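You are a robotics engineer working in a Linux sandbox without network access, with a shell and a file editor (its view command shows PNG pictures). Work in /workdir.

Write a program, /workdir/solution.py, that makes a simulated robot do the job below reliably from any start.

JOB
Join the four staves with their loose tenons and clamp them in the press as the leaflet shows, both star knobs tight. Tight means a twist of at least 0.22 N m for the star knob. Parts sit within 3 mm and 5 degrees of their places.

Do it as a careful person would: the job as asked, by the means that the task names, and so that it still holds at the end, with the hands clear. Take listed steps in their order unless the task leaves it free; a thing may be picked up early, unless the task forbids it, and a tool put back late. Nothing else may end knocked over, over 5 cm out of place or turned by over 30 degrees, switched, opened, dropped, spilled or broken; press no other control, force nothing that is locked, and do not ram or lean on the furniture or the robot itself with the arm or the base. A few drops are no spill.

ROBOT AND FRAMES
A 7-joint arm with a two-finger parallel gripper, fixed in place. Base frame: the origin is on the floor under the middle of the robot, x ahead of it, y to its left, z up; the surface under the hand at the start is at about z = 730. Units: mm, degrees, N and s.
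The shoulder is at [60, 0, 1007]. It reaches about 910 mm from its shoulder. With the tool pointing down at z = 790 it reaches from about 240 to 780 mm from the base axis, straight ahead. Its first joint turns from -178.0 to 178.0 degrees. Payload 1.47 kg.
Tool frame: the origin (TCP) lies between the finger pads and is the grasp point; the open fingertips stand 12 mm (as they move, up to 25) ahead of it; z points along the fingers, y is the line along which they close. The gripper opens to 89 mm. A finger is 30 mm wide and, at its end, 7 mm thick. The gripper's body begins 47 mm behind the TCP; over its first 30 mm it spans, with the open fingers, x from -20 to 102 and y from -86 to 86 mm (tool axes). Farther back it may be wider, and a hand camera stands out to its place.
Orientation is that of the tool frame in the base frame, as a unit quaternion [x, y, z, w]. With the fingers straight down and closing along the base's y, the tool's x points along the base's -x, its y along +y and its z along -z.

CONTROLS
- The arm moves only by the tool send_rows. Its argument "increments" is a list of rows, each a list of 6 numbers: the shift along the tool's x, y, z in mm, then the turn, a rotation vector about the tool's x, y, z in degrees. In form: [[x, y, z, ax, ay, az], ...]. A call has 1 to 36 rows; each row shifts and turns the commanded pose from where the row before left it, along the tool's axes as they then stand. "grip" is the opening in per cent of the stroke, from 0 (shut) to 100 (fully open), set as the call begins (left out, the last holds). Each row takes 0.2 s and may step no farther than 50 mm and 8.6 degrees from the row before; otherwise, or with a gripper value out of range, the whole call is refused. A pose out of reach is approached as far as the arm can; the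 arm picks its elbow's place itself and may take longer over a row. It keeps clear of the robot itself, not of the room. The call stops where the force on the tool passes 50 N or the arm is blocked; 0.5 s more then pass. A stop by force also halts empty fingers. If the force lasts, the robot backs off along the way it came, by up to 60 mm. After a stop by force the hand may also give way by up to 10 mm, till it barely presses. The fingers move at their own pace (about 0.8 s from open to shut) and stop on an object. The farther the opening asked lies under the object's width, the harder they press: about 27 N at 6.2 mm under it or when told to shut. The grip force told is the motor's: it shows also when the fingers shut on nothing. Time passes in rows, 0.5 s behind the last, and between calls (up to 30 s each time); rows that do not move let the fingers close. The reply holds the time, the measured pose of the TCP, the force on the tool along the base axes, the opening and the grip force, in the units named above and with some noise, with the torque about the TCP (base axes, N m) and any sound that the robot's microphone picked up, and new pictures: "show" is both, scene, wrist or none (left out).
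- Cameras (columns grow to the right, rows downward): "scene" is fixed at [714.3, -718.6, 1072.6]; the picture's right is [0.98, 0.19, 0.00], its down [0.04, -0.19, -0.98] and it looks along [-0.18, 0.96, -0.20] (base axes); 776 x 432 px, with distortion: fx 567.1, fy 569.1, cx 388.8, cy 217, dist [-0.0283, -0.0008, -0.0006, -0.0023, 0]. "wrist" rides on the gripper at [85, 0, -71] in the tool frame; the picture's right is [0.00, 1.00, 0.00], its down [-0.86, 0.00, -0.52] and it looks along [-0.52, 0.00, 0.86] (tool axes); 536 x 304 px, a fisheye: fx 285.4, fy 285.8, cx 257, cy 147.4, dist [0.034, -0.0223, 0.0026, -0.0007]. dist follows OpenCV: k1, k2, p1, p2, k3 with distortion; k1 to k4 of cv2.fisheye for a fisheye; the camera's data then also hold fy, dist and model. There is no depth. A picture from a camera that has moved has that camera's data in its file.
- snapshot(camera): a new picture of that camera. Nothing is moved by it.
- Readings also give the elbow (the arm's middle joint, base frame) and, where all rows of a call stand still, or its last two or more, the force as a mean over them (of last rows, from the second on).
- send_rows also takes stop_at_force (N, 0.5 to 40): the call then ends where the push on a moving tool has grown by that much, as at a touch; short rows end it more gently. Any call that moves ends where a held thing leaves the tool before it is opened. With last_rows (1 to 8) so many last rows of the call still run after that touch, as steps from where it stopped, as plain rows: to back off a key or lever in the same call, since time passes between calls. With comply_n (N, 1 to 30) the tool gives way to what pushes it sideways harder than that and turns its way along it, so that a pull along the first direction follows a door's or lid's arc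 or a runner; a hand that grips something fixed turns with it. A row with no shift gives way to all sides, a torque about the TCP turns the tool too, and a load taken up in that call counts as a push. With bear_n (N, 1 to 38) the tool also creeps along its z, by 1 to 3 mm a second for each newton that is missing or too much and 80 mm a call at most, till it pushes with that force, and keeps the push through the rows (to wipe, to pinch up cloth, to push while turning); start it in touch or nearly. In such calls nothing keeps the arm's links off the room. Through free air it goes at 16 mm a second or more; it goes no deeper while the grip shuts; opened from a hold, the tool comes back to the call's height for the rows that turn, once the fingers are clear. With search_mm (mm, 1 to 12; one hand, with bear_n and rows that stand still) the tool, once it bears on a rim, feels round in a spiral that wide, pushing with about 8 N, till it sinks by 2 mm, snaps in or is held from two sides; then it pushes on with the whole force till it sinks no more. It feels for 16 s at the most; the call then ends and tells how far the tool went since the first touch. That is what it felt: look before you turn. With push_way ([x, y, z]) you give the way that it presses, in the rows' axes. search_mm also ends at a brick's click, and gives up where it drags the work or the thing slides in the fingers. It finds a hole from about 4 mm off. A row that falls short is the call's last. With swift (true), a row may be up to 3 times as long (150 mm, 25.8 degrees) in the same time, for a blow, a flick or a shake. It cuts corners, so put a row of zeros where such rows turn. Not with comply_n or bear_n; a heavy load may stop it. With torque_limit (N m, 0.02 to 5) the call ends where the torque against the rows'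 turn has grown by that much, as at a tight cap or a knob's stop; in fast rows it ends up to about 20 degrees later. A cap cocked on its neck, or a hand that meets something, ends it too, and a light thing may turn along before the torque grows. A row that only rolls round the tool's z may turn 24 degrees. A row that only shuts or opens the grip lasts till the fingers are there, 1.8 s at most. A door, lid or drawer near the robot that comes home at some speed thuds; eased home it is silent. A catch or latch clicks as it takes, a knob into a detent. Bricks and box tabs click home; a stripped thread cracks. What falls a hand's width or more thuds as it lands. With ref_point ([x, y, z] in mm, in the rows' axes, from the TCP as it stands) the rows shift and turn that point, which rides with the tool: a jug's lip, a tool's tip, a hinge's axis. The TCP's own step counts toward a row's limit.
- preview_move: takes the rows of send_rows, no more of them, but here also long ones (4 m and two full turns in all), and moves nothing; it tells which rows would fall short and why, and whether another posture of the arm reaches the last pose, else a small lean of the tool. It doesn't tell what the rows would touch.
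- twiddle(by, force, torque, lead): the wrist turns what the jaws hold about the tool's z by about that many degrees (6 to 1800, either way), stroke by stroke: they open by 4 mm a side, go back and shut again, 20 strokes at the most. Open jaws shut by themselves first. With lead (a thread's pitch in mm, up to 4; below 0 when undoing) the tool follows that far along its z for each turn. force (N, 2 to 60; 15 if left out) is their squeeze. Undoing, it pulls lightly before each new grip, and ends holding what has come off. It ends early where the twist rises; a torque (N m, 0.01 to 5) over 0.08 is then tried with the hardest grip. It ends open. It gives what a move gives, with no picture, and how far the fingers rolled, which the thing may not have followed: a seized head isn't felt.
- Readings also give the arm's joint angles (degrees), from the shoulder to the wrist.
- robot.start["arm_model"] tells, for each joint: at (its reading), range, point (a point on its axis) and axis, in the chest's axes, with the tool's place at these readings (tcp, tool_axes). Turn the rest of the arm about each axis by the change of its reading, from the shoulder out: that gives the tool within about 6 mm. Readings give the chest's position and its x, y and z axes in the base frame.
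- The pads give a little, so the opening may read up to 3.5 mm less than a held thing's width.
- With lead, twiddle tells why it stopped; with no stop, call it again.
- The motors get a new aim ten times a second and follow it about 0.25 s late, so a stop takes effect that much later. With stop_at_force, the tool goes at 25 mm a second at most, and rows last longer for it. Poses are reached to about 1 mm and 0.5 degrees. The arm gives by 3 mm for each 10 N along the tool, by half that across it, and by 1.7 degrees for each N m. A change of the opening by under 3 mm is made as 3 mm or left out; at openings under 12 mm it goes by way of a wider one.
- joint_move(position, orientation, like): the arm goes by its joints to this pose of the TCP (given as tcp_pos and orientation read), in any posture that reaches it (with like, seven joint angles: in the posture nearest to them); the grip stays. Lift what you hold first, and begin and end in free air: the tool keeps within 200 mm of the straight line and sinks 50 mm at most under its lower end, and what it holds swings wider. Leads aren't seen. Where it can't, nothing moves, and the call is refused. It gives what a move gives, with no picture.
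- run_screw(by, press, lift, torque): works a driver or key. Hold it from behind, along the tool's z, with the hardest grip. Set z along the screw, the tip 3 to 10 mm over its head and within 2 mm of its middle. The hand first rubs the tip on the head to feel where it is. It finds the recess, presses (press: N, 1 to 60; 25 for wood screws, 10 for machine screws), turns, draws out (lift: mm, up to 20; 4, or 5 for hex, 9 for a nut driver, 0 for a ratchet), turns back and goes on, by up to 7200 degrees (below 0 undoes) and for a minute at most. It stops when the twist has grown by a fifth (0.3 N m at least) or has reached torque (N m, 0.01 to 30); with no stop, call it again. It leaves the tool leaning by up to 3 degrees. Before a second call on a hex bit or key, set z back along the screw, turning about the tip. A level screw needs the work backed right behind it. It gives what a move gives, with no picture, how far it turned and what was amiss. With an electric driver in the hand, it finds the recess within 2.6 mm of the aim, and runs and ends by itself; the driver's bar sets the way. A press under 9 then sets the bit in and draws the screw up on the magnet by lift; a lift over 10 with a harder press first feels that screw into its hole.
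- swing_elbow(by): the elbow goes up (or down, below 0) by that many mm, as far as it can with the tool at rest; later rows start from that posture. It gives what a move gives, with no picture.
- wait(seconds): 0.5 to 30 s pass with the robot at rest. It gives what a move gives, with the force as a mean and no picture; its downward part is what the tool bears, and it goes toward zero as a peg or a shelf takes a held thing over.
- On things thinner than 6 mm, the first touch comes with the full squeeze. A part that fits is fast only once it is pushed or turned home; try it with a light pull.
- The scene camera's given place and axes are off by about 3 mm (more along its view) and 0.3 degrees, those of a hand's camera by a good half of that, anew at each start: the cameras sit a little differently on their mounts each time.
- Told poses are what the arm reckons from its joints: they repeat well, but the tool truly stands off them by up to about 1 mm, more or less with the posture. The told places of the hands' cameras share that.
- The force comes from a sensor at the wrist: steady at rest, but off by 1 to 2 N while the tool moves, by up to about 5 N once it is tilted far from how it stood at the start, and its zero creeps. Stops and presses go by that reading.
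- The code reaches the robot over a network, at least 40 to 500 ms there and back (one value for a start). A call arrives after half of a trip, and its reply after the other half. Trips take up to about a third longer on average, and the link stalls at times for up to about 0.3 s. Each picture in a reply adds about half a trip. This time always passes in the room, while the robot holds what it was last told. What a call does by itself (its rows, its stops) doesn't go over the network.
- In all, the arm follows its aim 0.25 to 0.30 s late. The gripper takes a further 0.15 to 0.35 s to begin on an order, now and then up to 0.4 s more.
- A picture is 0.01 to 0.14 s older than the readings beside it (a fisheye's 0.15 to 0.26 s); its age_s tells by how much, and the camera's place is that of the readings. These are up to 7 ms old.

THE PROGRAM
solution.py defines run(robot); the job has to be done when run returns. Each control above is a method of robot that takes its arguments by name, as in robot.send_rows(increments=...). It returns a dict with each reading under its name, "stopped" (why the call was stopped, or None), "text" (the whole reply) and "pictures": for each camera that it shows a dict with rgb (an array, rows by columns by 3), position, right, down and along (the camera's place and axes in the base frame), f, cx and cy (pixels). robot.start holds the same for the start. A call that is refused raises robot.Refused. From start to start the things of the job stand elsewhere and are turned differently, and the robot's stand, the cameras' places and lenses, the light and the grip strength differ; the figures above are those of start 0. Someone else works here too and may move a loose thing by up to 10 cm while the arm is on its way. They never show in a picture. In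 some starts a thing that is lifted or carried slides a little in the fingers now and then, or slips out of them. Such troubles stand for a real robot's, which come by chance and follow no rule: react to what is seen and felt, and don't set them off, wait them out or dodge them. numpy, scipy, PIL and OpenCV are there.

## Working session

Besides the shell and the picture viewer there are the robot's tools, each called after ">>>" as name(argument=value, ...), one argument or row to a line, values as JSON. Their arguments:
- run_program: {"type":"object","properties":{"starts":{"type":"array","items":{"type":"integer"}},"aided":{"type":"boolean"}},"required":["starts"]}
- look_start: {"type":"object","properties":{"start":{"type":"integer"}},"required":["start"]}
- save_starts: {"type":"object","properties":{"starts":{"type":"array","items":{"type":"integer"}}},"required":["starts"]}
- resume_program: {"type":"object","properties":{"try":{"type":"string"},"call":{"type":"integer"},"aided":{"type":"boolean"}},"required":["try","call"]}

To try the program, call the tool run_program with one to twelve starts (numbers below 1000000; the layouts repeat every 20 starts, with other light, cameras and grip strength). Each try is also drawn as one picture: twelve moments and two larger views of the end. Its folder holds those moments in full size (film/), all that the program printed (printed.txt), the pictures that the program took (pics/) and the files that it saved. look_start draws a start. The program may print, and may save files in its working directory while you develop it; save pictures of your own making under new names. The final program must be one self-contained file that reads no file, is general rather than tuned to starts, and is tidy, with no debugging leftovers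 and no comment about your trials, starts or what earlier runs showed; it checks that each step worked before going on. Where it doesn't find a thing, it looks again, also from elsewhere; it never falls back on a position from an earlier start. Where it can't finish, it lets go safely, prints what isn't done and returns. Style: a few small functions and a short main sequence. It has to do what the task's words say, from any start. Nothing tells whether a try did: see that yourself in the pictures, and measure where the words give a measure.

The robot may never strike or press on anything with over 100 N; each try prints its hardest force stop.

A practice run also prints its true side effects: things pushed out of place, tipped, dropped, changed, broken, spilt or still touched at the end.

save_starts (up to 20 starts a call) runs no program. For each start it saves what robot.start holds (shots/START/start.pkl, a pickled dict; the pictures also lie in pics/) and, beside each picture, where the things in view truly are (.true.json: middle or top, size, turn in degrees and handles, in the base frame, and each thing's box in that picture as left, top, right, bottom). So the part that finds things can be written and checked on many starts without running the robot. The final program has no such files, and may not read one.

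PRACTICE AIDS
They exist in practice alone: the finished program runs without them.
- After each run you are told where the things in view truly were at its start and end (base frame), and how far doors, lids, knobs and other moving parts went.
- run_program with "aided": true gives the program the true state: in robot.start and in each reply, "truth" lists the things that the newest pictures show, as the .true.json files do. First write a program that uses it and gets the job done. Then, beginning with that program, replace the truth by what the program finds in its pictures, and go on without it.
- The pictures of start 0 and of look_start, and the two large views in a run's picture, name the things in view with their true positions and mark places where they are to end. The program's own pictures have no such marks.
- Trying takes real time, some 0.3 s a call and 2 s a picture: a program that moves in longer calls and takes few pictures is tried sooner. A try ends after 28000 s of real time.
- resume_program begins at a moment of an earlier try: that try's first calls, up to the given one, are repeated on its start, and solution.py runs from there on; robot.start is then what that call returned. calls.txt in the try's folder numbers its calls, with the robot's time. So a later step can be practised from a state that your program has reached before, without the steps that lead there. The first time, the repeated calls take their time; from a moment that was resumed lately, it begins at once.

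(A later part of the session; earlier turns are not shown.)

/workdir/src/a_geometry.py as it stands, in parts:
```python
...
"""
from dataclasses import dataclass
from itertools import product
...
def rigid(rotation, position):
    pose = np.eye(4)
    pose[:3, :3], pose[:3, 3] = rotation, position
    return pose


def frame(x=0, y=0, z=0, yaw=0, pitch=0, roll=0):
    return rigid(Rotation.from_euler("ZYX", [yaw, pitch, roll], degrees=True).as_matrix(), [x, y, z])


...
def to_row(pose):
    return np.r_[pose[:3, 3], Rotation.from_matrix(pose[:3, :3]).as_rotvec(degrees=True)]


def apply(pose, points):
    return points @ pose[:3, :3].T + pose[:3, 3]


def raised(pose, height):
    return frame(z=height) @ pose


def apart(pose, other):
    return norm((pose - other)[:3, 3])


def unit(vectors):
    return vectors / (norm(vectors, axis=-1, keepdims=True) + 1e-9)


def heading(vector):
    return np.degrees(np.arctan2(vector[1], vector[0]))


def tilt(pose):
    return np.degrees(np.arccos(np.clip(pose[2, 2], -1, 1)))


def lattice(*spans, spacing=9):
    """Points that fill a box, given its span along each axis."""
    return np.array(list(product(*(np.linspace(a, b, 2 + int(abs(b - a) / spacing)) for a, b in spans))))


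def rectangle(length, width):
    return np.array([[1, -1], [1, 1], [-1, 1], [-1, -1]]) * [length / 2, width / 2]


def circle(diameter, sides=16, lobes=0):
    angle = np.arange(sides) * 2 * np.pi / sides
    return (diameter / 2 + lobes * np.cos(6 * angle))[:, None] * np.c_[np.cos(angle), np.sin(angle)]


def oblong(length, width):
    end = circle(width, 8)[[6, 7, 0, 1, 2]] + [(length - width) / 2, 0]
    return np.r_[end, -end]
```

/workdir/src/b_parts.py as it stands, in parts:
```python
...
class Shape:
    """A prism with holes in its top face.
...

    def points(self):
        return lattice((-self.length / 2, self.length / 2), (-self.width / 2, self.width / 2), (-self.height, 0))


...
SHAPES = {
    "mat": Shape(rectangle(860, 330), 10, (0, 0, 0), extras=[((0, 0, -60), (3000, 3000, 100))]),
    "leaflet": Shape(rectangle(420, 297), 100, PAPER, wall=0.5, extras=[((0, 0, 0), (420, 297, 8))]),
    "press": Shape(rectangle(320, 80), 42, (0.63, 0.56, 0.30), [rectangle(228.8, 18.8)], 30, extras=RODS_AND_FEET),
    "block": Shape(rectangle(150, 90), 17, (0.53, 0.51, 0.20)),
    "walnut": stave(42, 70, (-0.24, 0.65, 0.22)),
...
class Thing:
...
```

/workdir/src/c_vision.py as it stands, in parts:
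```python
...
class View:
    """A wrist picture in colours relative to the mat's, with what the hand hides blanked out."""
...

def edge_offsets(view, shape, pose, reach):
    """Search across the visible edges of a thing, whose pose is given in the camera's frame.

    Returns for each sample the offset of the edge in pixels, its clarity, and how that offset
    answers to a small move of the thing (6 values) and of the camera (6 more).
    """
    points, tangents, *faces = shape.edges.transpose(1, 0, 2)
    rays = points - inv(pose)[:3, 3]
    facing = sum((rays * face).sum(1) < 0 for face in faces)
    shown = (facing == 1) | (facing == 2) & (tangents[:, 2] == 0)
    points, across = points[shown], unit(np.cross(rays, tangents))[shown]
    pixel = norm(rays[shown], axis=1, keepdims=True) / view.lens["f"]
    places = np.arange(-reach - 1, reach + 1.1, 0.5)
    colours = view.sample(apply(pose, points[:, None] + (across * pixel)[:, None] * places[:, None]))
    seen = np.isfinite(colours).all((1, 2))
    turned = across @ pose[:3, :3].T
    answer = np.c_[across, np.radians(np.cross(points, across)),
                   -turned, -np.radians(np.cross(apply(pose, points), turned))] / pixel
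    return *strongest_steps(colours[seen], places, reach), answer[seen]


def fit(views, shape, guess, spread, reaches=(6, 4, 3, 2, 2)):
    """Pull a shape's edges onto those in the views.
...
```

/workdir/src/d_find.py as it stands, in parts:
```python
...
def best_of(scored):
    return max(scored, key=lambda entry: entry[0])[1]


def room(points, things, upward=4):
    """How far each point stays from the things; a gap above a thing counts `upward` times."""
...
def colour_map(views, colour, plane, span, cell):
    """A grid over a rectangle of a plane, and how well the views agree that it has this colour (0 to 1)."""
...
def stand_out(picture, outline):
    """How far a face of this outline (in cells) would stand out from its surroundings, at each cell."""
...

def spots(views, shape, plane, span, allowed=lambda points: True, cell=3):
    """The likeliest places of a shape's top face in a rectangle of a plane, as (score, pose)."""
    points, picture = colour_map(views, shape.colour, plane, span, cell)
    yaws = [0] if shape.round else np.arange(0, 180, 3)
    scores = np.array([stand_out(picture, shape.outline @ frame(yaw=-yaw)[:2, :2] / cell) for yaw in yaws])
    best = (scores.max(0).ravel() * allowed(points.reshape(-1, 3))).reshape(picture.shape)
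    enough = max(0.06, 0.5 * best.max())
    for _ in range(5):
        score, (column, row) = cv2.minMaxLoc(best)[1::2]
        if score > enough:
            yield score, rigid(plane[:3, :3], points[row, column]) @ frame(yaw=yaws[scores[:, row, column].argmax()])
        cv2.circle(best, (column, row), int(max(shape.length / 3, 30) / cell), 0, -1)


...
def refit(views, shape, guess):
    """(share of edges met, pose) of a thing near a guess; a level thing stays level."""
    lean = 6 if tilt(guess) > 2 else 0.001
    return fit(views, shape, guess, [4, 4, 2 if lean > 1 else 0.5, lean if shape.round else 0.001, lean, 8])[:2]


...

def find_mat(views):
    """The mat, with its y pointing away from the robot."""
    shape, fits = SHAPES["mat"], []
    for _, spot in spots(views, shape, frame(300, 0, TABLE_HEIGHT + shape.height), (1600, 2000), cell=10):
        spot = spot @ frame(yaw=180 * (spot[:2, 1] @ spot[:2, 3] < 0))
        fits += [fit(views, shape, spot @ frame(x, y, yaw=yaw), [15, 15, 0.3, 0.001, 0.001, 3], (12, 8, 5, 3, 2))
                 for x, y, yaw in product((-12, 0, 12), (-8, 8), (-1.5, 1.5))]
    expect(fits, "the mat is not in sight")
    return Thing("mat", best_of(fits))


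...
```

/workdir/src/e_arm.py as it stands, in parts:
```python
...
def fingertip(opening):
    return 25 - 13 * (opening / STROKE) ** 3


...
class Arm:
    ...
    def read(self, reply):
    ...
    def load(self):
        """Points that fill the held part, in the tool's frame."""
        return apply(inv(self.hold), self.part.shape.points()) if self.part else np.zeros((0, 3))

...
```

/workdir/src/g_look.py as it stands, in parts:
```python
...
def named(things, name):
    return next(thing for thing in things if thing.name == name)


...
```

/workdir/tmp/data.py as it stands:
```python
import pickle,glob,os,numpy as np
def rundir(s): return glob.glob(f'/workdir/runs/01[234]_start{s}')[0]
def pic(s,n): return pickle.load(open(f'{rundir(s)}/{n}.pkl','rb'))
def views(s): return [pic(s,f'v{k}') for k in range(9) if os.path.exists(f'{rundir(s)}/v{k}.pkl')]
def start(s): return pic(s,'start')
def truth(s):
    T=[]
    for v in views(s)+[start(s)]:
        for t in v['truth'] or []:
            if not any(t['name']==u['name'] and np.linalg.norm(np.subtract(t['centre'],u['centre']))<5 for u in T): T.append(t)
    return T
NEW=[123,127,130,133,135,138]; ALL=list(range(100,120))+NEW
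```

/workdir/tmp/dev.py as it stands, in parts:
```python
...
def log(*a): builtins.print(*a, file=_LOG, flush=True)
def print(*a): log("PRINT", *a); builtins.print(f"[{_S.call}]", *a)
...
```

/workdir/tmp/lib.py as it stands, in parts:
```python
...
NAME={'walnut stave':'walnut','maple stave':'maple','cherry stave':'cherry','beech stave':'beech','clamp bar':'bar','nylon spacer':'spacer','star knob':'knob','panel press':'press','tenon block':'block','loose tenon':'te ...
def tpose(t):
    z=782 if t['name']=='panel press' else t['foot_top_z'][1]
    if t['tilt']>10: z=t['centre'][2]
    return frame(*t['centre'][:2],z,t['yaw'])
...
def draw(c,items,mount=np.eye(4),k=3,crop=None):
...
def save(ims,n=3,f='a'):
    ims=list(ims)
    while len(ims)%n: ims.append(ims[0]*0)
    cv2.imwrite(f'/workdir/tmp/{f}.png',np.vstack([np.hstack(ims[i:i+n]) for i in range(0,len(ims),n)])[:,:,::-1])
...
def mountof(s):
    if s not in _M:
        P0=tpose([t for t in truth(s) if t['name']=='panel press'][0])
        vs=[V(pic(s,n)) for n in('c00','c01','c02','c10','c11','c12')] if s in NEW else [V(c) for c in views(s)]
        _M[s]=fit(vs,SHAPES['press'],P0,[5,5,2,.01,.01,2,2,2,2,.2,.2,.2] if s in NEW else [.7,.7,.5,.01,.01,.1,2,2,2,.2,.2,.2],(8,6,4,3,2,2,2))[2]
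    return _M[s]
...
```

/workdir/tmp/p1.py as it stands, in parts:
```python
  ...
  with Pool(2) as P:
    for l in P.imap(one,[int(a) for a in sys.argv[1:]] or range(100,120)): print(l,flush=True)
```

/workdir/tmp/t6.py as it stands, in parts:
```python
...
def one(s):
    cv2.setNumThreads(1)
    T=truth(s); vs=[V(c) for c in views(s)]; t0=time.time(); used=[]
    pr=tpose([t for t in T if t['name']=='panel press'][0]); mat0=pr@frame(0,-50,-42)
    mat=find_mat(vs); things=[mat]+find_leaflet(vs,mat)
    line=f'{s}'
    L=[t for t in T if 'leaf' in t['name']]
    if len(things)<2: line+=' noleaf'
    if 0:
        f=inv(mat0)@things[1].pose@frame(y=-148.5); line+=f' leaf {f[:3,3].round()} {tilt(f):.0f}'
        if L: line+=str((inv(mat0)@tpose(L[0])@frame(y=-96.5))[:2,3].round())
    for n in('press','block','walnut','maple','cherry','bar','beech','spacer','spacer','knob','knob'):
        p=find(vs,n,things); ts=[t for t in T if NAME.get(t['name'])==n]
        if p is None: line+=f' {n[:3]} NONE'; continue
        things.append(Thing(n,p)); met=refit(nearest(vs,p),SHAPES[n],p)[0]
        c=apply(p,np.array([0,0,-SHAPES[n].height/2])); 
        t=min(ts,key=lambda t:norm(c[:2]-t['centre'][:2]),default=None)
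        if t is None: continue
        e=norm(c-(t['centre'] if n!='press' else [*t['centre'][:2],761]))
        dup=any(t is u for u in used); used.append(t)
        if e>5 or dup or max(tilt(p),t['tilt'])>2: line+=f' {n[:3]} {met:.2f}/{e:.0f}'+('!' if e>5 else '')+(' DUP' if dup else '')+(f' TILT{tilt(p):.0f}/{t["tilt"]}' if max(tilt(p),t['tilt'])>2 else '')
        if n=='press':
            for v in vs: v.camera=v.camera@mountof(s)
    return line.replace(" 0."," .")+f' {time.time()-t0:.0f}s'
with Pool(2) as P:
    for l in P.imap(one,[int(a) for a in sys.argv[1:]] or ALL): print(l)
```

View /workdir/tmp/a.png

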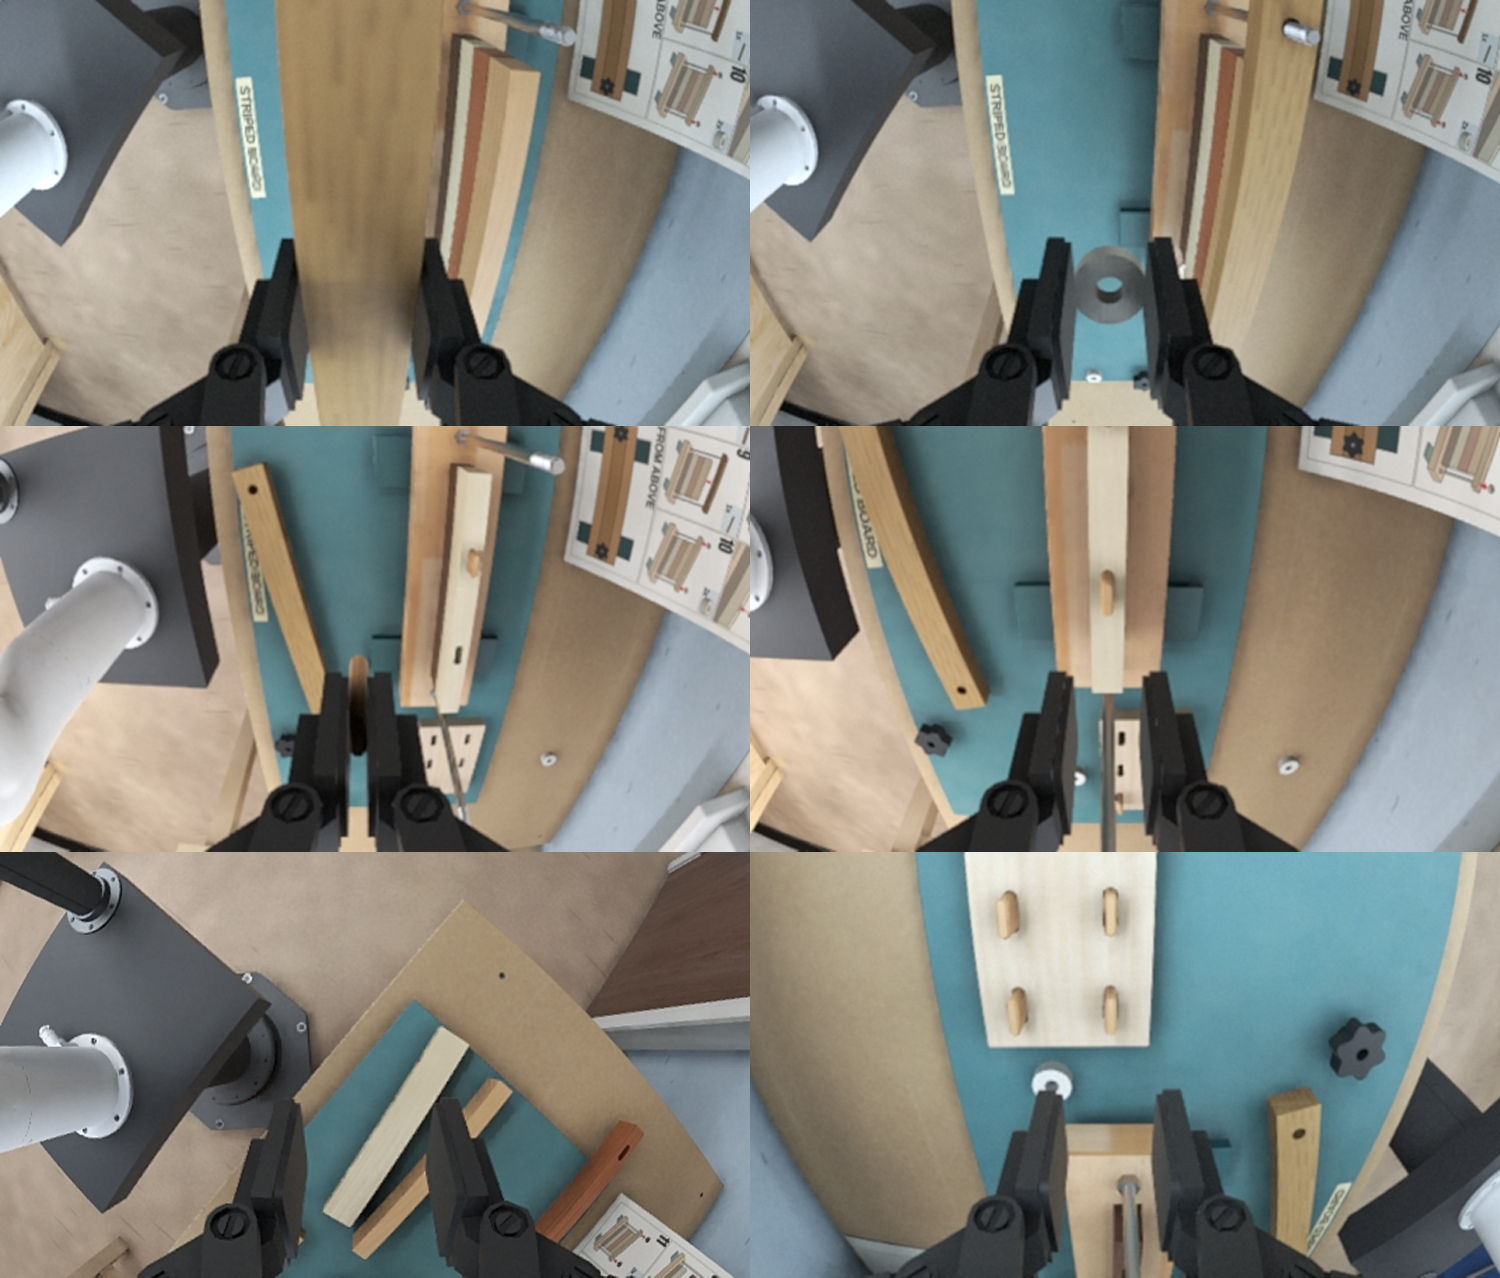

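```bash
cd /workdir; python - <<'E'
p='src/c_vision.py'; s=open(p).read()
s=s.replace('''def edge_offsets(''','''def unblocked(points, eye, boxes):
    """Which points are seen from the eye past all the boxes."""
    middles, sizes = np.array(boxes).transpose(1, 0, 2)[:, :, None]
    ends = [(middles + side * (sizes / 2 - 1) - points) / (eye - points + 1e-9) for side in (-1, 1)]
    return np.all(np.maximum(np.minimum(*ends).max(2), 0) > np.maximum(*ends).min(2), axis=0)


def edge_offsets(''')
s=s.replace('''    shown = (facing == 1) | (facing == 2) & (tangents[:, 2] == 0)
''','''    shown = (facing == 1) | (facing == 2) & (np.abs(tangents[:, 2]) < 0.5)
    if len(shape.boxes) > 1:
        shown &= unblocked(points, inv(pose)[:3, 3], shape.boxes)
''')
open(p,'w').write(s)
p='src/b_parts.py'; s=open(p).read()
s=s.replace('''    def points(self):''','''    def joined(self, *others):
        """This shape with others set on it, each given as (shape, pose)."""
        whole = copy(self)
        for shape, pose in others:
            edges = shape.edges @ pose[:3, :3].T + np.r_[pose[None, :3, 3], np.zeros((3, 3))]
            whole.edges = np.r_[whole.edges, edges]
            whole.boxes = whole.boxes + [(apply(pose, np.array(middle)), size) for middle, size in shape.boxes]
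        return whole

    def points(self):''')
open(p,'w').write(s)
p='src/a_geometry.py'; s=open(p).read()
s=s.replace("from dataclasses","from copy import copy\nfrom dataclasses")
open(p,'w').write(s)
E
cat >> tmp/lib.py <<'E'
def snap(run,n): return pickle.load(open(f'/workdir/runs/{run}/s{n:04d}.pkl','rb'))
def snaps(run): return sorted(int(f[-8:-4]) for f in glob.glob(f'/workdir/runs/{run}/s[0-9]*.pkl'))
def state(run,n):
    k=max(int(f[-8:-4]) for f in glob.glob(f'/workdir/runs/{run}/state*.pkl') if int(f[-8:-4])<n)
    mount,L=pickle.load(open(f'/workdir/runs/{run}/state{k:04d}.pkl','rb')); th=[Thing(l[0],l[1],None,l[3]) for l in L]
    for t,l in zip(th,L): t.base=th[l[2]] if l[2] is not None else None
    return th
def VS(c):
    w=c['opening']; finger=lattice((-17,17),(w/2-1,w/2+22),(-45,fingertip(w)+2)); hid=[apply(c['tool'],finger*[1,s,1]) for s in(1,-1)]
    if c['held']: hid.append(apply(c['tool'],apply(inv(c['hold']),SHAPES[c['held']].points())*[1,1.2,1]))
    return View(c,hid,c['mount'])
def tr(c,name,pose):
    ts=[t for t in c['truth'] if NAME.get(t['name'])==name]
    if not ts: return None
    m=apply(pose,np.array([0,0,-SHAPES[name].height/2])); t=min(ts,key=lambda t:norm(m-t['centre']))
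    d=pose[:3,:3].T@(t['centre']-m)
    if name=='press': d[2]-=93
    return np.r_[d,(t['yaw']-heading(pose[:,0])+90)%180-90]
E
cat > tmp/v2.py <<'E'
from lib import *
import re
rod=Shape(circle(7.6,8),185,(0,0,0),wall=40)
P0=SHAPES['press']; P1=copy(P0); P1.edges=P0.joined(*[(rod,frame(x,0,185)) for x in(-138,138)]).edges
for run in ('015_start5','015_start17','015_start1'):
    L=open(f'/workdir/runs/{run}/log.txt').read().split('\n'); print(run)
    for i,l in enumerate(L):
        if l.startswith('refit: press') and 'snap' in L[i-1] and int(L[i-1].split()[0])>60:
            n=int(L[i-1].split()[0]); c=snap(run,n); th=state(run,n); pr=named(th,'press'); v=VS(c)
            riders=[(t.shape,inv(pr.pose)@t.pose) for t in th if t.base is pr]
            line=f"{n} {str(c['held'])[:3]} old{l.split('d(local)')[1][:10]}]"
            for S in (P0.joined(*riders),P1.joined(*riders)):
                m,p=refit([v],S,pr.pose); line+=f' | {m:.2f} {tr(c,"press",p).round(1)}'
            print(line)
E
cd tmp; python v2.py
```

```text
015_start5
74 wal old[-0.  -0.9] | 0.85 [-0.  -1.  -0.2 -0.4] | 0.71 [-0.1 -1.  -0.2 -0.4]
102 ten old[-0.4 -1. ] | 0.65 [ 0.  -0.8 -0.2 -0.4] | 0.63 [ 0.  -0.8 -0.2 -0.3]
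128 ten old[ 0.5 -2.4] | 0.68 [ 0.5 -2.3 -0.3 -0.3] | 0.63 [ 0.6 -2.3 -0.3 -0.3]
156 map old[ 0.9 -2.5] | 0.64 [ 0.6 -2.5 -0.4 -0.4] | 0.61 [ 0.6 -2.5 -0.4 -0.4]
184 ten old[ 0.7 -2.5] | 0.66 [ 1.1 -2.5 -0.4 -0.5] | 0.61 [ 0.8 -2.5 -0.4 -0.5]
212 ten old[ 0.4 -2.6] | 0.63 [ 1.1 -2.4 -0.5 -0.4] | 0.59 [ 1.  -2.4 -0.4 -0.5]
015_start17
68 wal old[-0.5 -0.2] | 0.84 [-0.5 -0.2  0.  -0. ] | 0.67 [-0.6 -0.2  0.  -0.1]
96 ten old[-0.3 -0.5] | 0.76 [-0.3 -0.3 -0.  -0. ] | 0.73 [-0.5 -0.3 -0.  -0. ]
124 ten old[-0.5 -0.1] | 0.74 [-0.8 -0.2 -0.1 -0. ] | 0.69 [-0.8 -0.3 -0.  -0. ]
152 map old[-0.4  0. ] | 0.74 [-0.5 -0.2 -0.  -0. ] | 0.70 [-0.4 -0.2 -0.  -0.1]
178 ten old[-0.1 -0.2] | 0.65 [-0.1 -0.8 -0.1  0.1] | 0.63 [-0.1 -0.7 -0.1  0.1]
204 ten old[-0.3 -0.1] | 0.65 [-0.3 -0.7 -0.1  0.1] | 0.61 [-0.4 -0.7 -0.1  0.1]
230 che old[-0.2  0. ] | 0.63 [-0.5 -1.  -0.1  0.1] | 0.60 [-0.5 -1.  -0.1 -0. ]
256 ten old[ 0.1 -0.2] | 0.67 [-0.1 -1.2 -0.2 -0.1] | 0.65 [-0.1 -1.2 -0.2 -0.1]
282 ten old[ 0.6 -0.3] | 0.63 [ 0.5 -1.2 -0.2 -0.2] | 0.59 [ 0.5 -1.2 -0.2 -0.2]
308 bee old[-0.4 -0.4] | 0.64 [-0.4 -1.5 -0.2 -0.2] | 0.61 [-0.5 -1.5 -0.2 -0.1]
334 bar old[-0.4 -2. ] | 0.69 [-1.8 -1.7 -0.2  0.2] | 0.65 [-1.6 -1.7 -0.2  0.2]
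343 bar old[-0.4 -1.8] | 0.59 [-1.4 -1.6 -0.2  0.2] | 0.58 [-0.8 -1.6 -0.2  0.2]
371 spa old[-0.2 -0.1] | 0.51 [-1.9 -1.  -0.1 -0.1] | 0.51 [-1.7 -1.  -0.2 -0. ]
398 spa old[-0.4 -0.1] | 0.56 [-0.  -1.2 -0.2 -0.1] | 0.56 [-0.  -1.2 -0.2 -0.1]
423 kno old[-0.2 -0.3] | 0.58 [ 0.2 -1.3 -0.2 -0.3] | 0.57 [ 0.1 -1.3 -0.2 -0.3]
448 kno old[-0.4 -0.4] | 0.59 [-0.5 -1.4 -0.1 -0.4] | 0.59 [-0.5 -1.4 -0.1 -0.4]
458 Non old[-0.6 -0.3] | 0.55 [-0.8 -1.2 -0.  -0.2] | 0.55 [-0.8 -1.2 -0.  -0.2]
499 Non old[-0.3 -0.4] | 0.58 [-0.5 -1.  -0.2 -0.1] | 0.56 [-0.4 -1.  -0.2 -0.2]
540 Non old[ 0.2 -0.1] | 0.48 [-0.5 -0.5 -0.1  0. ] | 0.48 [-0.5 -0.5 -0.1  0. ]
015_start1
74 wal old[-0.2  1.3] | 0.85 [-0.2  1.3  0.3 -0.1] | 0.72 [-0.4  1.3  0.3 -0.1]
102 ten old[-0.1  1.3] | 0.69 [-0.2  1.3  0.3 -0.2] | 0.68 [-0.3  1.3  0.4 -0.2]
128 ten old[-0.8  1. ] | 0.66 [-0.7  1.   0.3 -0.2] | 0.64 [-0.8  1.   0.3 -0.2]
156 map old[-0.8  1.2] | 0.70 [-1.5  1.1  0.3 -0.2] | 0.65 [-0.8  1.1  0.3 -0.2]
182 ten old[-0.8  1.2] | 0.74 [-0.8  1.3  0.3 -0.2] | 0.71 [-0.8  1.3  0.3 -0.2]
210 ten old[-0.9  0.8] | 0.63 [-2.5  1.   0.3 -0.2] | 0.58 [-2.4  1.   0.3 -0.2]
236 che old[-0.8  1.2] | 0.66 [-2.2  1.2  0.3 -0.2] | 0.60 [-2.1  1.2  0.2 -0.2]
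262 ten old[-0.5  1.3] | 0.73 [-0.6  1.1  0.2 -0.2] | 0.72 [-0.6  1.1  0.2 -0.2]
288 ten old[-0.2  0.9] | 0.74 [-1.3  0.8  0.4 -0.4] | 0.70 [-1.2  0.8  0.4 -0.3]
314 bee old[-0.3  1.3] | 0.69 [-1.4  0.8  0.4 -0.5] | 0.65 [-1.4  0.8  0.4 -0.5]
340 bar old[-0.   0.5] | 0.73 [-1.1  0.7  0.5 -0.5] | 0.67 [-1.1  0.7  0.5 -0.5]
```

```bash
cd /workdir; cat > src/b_parts.py <<'E'


# ---------------------------------------------------------------- the parts and the job

def prism_edges(outline, wall):
    """Samples on the edges of an upright prism: point, tangent and the normals of both faces."""
    up, samples = np.array([0, 0, 1.0]), []
    corners = np.c_[outline, np.zeros(len(outline))]
    for before, corner, after in zip(np.roll(corners, 1, 0), corners, np.roll(corners, -1, 0)):
        along, count = unit(after - corner), max(1, int(norm(after - corner) ** 0.6))
        side, last_side = np.cross(along, up), np.cross(unit(corner - before), up)
        tops = corner + np.outer((np.arange(count) + 0.8) / (count + 0.6), after - corner)
        samples += [[top, along, up, side if wall else up] for top in tops]
        if wall:
            samples += [[top - wall * up, along, -up, side] for top in tops]
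            samples += [[corner - share * wall * up, up, last_side, side] for share in (0.25, 0.5, 0.75)]
    return np.array(samples)


def moved_edges(pose, edges):
    return edges @ pose[:3, :3].T + np.r_[pose[None, :3, 3], np.zeros((3, 3))]


class Shape:
    """A prism with holes in its top and bottom faces.

    colour: log brightness, log red/green and log green/blue, all against those of the mat.
    wall: how much of the height shows as a side wall. bite: how far the fingers reach down it.
    extras: further solid boxes, as (middle, size).
    """

    def __init__(self, outline, height, colour, holes=(), holes_below=(), wall=None, bite=0, extras=()):
        self.outline, self.height, self.colour, self.bite = outline, height, np.float32(colour), bite
        self.length, self.width = np.ptp(outline, axis=0)
        self.round, self.long = self.length < 1.2 * self.width, self.length > 200
        self.holes, self.holes_below, self.wall = holes, holes_below, wall or height
        self.edges = np.concatenate([prism_edges(outline, self.wall), *(prism_edges(hole, 0) for hole in holes),
                                     *(moved_edges(self.face(2), prism_edges(hole, 0)) for hole in holes_below)])
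        self.boxes = [((0, 0, -height / 2), (self.length, self.width, height)), *extras]

    def face(self, quarter):
        """The frame of the top (0), the bottom (2) or a side (1, 3), with z pointing out of it."""
        return frame(z=-self.height / 2, roll=90 * quarter) @ frame(z=(self.height, self.width)[quarter % 2] / 2)

    def joined(self, *others):
        """This shape with others set on it, each given as (shape, pose)."""
        whole = copy(self)
        for shape, pose in others:
            whole.edges = np.r_[whole.edges, moved_edges(pose, shape.edges)]
            whole.boxes = whole.boxes + [(apply(pose, np.array(middle)), size) for middle, size in shape.boxes]
        return whole

    def points(self):
        return self.edges[:, 0]


def pair(outline, x):
    return [outline + [x, 0], outline - [x, 0]] if x else []


def stave(height, mortises_above, mortises_below, colour):
    mortise = oblong(20.6, 6.6)
    return Shape(rectangle(228, 18), height, colour, pair(mortise, mortises_above), pair(mortise, mortises_below), bite=22)


def star_knob(colour):
    star = Shape(circle(37, 36, lobes=2.4), 13, colour, [BORE], bite=15)
    knob = star.joined((Shape(circle(18, 12), 10, colour, (), [BORE]), frame(z=-13)))
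    knob.height = 23
    return knob


ROD_X, ROD_HEIGHT, BORE = 138, 185, circle(9.4, 8)
RODS_AND_FEET = [((x, 0, ROD_HEIGHT / 2), (8, 8, ROD_HEIGHT)) for x in (-ROD_X, ROD_X)] + [((0, 0, -36), (280, 150, 12))]
SHAPES = {
    "mat": Shape(rectangle(860, 330), 10, (0, 0, 0), extras=[((0, 0, -60), (3000, 3000, 100))]),
    "leaflet": Shape(rectangle(420, 297), 100, (0.7, 0.41, 0.09), wall=0.5, extras=[((0, 0, 0), (420, 297, 8))]),
    "press": Shape(rectangle(320, 80), 42, (0.63, 0.56, 0.30), [rectangle(228.8, 18.8)], wall=30, extras=RODS_AND_FEET),
    "block": Shape(rectangle(150, 90), 17, (0.53, 0.51, 0.20)),
    "walnut": stave(42, 70, 0, (-0.24, 0.65, 0.22)),
    "maple": stave(34, 45, 70, (0.87, 0.43, 0.17)),
    "cherry": stave(36, 80, 45, (0.06, 0.92, 0.40)),
    "beech": stave(38, 0, 80, (0.58, 0.60, 0.37)),
    "bar": Shape(rectangle(320, 32), 22, (0.35, 0.61, 0.45), *[pair(circle(10.6, 8), ROD_X)] * 2, bite=17),
    "tenon": Shape(oblong(20, 6), 30, (0.34, 0.60, 0.31), bite=12.5),
    "spacer": Shape(circle(24), 10, (0.74, 0.40, 0.07), [BORE], [BORE], bite=7.5),
    "knob": star_knob((-0.58, 0.37, 0.02)),
}
EITHER_WAY_UP = {"bar", "tenon", "spacer"}
SOCKETS = [frame(x, y, 18) for x in (-50, 0, 50) for y in (-24, 24)]


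@dataclass(eq=False)
class Thing:
    name: str
    pose: np.ndarray
    base: "Thing" = None
    fitted: bool = False

    @property
    def shape(self):
        return SHAPES[self.name]


class Step(NamedTuple):
    """A part's top ends at (x, 0, z) of the thing it goes on; it engages `lead` mm above that."""
    part: str
    on: str
    x: float
    z: float
    lead: float


JOB = [
    Step("walnut", "press", 0, 30, 12),
    *(Step("tenon", "walnut", x, 15, 15) for x in (-70, 70)),
    Step("maple", "walnut", 0, 34, 15),
    *(Step("tenon", "maple", x, 15, 15) for x in (-45, 45)),
    Step("cherry", "maple", 0, 36, 15),
    *(Step("tenon", "cherry", x, 15, 15) for x in (-80, 80)),
    Step("beech", "cherry", 0, 38, 15),
    Step("bar", "press", 0, 160, 47),
    *(Step("spacer", "press", x, 170, 25) for x in (-ROD_X, ROD_X)),
    *(Step("knob", "press", x, 201, 7) for x in (-ROD_X, ROD_X)),
]
E
python - <<'E'
p='src/d_find.py'; s=open(p).read()
a=s.index('def spots('); b=s.index('def find_mat')
s=s[:a]+'''def spots(views, colour, outline, plane, span, allowed=lambda points: True, cell=3):
    """The likeliest places of a face with this colour and outline in a rectangle of a plane, as (score, pose)."""
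    points, picture = colour_map(views, colour, plane, span, cell)
    length, width = np.ptp(outline, axis=0)
    yaws = [0] if length < 1.2 * width else np.arange(0, 180, 3)
    scores = np.array([stand_out(picture, outline @ frame(yaw=-yaw)[:2, :2] / cell) for yaw in yaws])
    best = (scores.max(0).ravel() * allowed(points.reshape(-1, 3))).reshape(picture.shape)
    enough = max(0.05, 0.4 * best.max())
    for _ in range(5):
        score, (column, row) = cv2.minMaxLoc(best)[1::2]
        if score > enough:
            yield score, rigid(plane[:3, :3], points[row, column]) @ frame(yaw=yaws[scores[:, row, column].argmax()])
        cv2.circle(best, (column, row), int(max(length / 3, 30) / cell), 0, -1)


def ground(points, things):
    """The height of the upright things under each point."""
    heights = np.zeros(len(points))
    for thing in things:
        local = apply(inv(thing.pose), points)
        for middle, size in thing.shape.boxes if tilt(thing.pose) < 5 else ():
            over = np.all(np.abs(local - middle)[:, :2] < np.divide(size[:2], 2), axis=1)
            heights = np.maximum(heights, over * (thing.pose[2, 3] + middle[2] + size[2] / 2))
    return heights


def set_down(shape, middle, level):
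    """The pose of a shape whose middle has this place and turn, once it has sunk onto a level or onto levels per point."""
    pose = middle @ frame(z=shape.height / 2)
    return raised(pose, np.max(level - apply(pose, shape.points())[:, 2]))


def ring_guesses(shape, spot, others):
    """The ways in which a spacer or a knob may rest at a spot: flat, leaning, on its rim or on its back."""
    ways = [(0, 0)] + [(yaw, lean) for yaw in range(0, 360, 30) for lean in (44, 90)]
    phases = {0: (0,), 44: (0,), 90: (0,)}
    if shape is SHAPES["knob"]:
        ways, phases = ways + [(0, 180)], {0: (0, 20, 40), 44: (0, 30), 90: (30,), 180: (0, 20, 40)}
    levels = np.unique(ground(apply(spot, np.c_[circle(shape.length + 8), np.zeros(16)]), others))
    return [set_down(shape, spot @ frame(yaw=yaw, pitch=lean) @ frame(yaw=phase), level)
            for yaw, lean in ways for phase in phases[lean] for level in levels[:2]]


def bar_guesses(shape, spot, roll, others):
    """The ways in which an oblong thing may rest near a spot: level, or with one end up on something."""
    def on_ground(middle):
        return set_down(shape, middle, ground(apply(middle @ frame(z=shape.height / 2), shape.points()), others))

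    leans = np.arange(-15, 16, 1.5) if shape.long and shape.bite else (0,)
    reach = np.array([-8, 0, 8]) * (1 if shape.length > 100 else 0.4)
    return [min((on_ground(spot @ frame(x, 0.6 * y, pitch=lean, roll=roll)) for lean in leans),
                key=lambda pose: pose[2, 3] - pose[2, 2] * shape.height / 2) for x, y in product(reach, reach)]


def lies_flat(pose):
    return np.abs(pose[2, :3]).max() > np.cos(np.radians(1))


def refit(views, shape, guess):
    """(share of edges met, pose) of a thing near a guess; what lies flat stays so."""
    up = np.abs(guess[2, :3]).round()
    spread = np.r_[4 - 3.5 * up, 0.001 + 8 * up] if lies_flat(guess) else [4, 4, 4, 6, 6, 8]
    return fit(views, shape, guess, spread)[:2]


def nearest(views, pose, count=3):
    return sorted(views, key=lambda view: apart(view.camera, pose))[:count]


def find(views, name, others, around=None, lifts=(0,)):
    """(share of edges met, pose) of a thing that is none of the others, anywhere by the mat or around a pose.

    lifts: how far above the mat it may lie.
    """
    shape, mat = SHAPES[name], others[0]
    plane, span = mat.pose @ frame(0, 90, -4), (1200, 660)
    if around is not None:
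        plane[:2, 3], span = around[:2, 3], (shape.length + 300,) * 2
    postures = [(0, shape.outline, shape.height)] * (name != "tenon")
    if shape.bite and not shape.round:
        postures.append((90, rectangle(shape.length, shape.height), shape.width))

    def allowed(points):
        free = [room(points + [0, 0, rise], others[1:], 1) > 0.4 * shape.width for rise in (6, 90)]
        return np.all(free, axis=0) & (apply(inv(mat.pose), points)[:, 1] > -200)

    found = [(0, (0, None))]
    for (roll, outline, height), lift in product(postures, lifts):
        for score, spot in spots(views, shape.colour, outline, raised(plane, height + lift), span, allowed):
            for guess in ring_guesses(shape, spot, others) if shape.round else bar_guesses(shape, spot, roll, others):
                met, pose = refit(nearest(views, spot), shape, guess)
                settled = lies_flat(guess) or np.abs(pose[2, :3]).max() < np.cos(np.radians(8 if shape.round else 1.5))
                if settled and room(apply(pose, np.array([[0, 0, -shape.height / 2]])), others) > 0:
                    found.append((met * score ** 0.3 * (1 if tilt(pose) < 1 else 0.93), (met, pose)))
    return best_of(found)


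'''+s[b:]
s=s.replace("spots(views, shape, frame(300","spots(views, shape.colour, shape.outline, frame(300")
open(p,'w').write(s)
p='tmp/t6.py'; s=open(p).read()
s=s.replace("p=find(vs,n,things);","met,p=find(vs,n,things);").replace("; met=refit(nearest(vs,p),SHAPES[n],p)[0]","").replace("if e>5 or dup","if e>5 or met<.55 or dup").replace("print(l)","print(l,flush=True)")
s=s.replace("            for v in vs: v.camera=v.camera@mountof(s)","            for v in vs: v.camera=v.camera@mountof(s)\n            mat.pose=refit(vs,mat.shape,mat.pose)[1]; things[-1].pose=refit(nearest(vs,p),SHAPES[n],p)[1]; line+=f' mat{to_row(inv(mat0)@mat.pose)[:3].round(1)}'")
open(p,'w').write(s)
E
cd tmp; OMP_NUM_THREADS=1 timeout 570 python t6.py 103 107 114 118 138 115 135 102
```

```text
103 pre .46/13! mat[ .3  .3 -1.5] kno .71/2 TILT44/44 52s
107 pre .56/12! mat[-0.8 -0.2 -0.4] spa .62/8! TILT35/0 spa .44/453! TILT47/0 kno .65/5 TILT46/45 51s
114 pre .53/12! mat[-1.2 -0.6 -0.3] bee .28/242! TILT5/0 48s
118 pre .44/12! mat[-1.1 -1.  -0.5] spa .45/503! DUP TILT90/0 46s
138 pre .52/13! mat[-1.1  1.1 -0.1] spa .67/2 TILT90/90 53s
115 pre .43/12! mat[-0.5 -0.1 -0.2] kno .51/16! TILT40/39 57s
135 pre .57/12! mat[-0.3  1.  -0.7] kno .59/14! TILT42/39 51s
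102 pre .60/12! mat[ 1.2  .6 -0.8] spa .72/5! TILT43/0 spa .60/4 TILT40/0 kno .80/14! 51s
```

```bash
cd /workdir; python - <<'E'
p='src/b_parts.py'; s=open(p).read()
s=s.replace("        return self.edges[:, 0]","        return np.r_[self.edges[:, 0], [[0, 0, -self.height]]]")
open(p,'w').write(s)
p='src/d_find.py'; s=open(p).read()
s=s.replace("< np.divide(size[:2], 2), axis=1)","< np.divide(size[:2], 2) - 2, axis=1)")
s=s.replace('''                settled = lies_flat(guess) or np.abs(pose[2, :3]).max() < np.cos(np.radians(8 if shape.round else 1.5))
                if settled and room(apply(pose, np.array([[0, 0, -shape.height / 2]])), others) > 0:
''','''                points = apply(pose, shape.points())
                if abs(np.min(points[:, 2] - ground(points, others))) < 3 and lies_flat(guess) == lies_flat(pose):
''')
s=s.replace("np.cos(np.radians(1))","np.cos(np.radians(1.2))")
open(p,'w').write(s)
E
cd tmp; cat > v3.py <<'E'
from lib import *
ims=[]
for s,n in((114,'beech stave'),(107,'nylon spacer')):
  for t in truth(s):
    if t['name']==n:
        p=tpose(t); cs=sorted(views(s),key=lambda c:norm(c['position']-p[:3,3]))[:2]; print(s,t['centre'],t['yaw'])
        ims+=[draw(c,[(SHAPES[NAME[n]],p)],mountof(s),k=2 if 'bee' in n else 4,crop=400) for c in cs]
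save(ims,4)
E
python v3.py
```

```text
114 [413.0, 348.0, 759.0] -89.0
107 [404.0, -130.0, 745.0] 116.0
107 [687.0, 15.0, 735.0] 111.0
```

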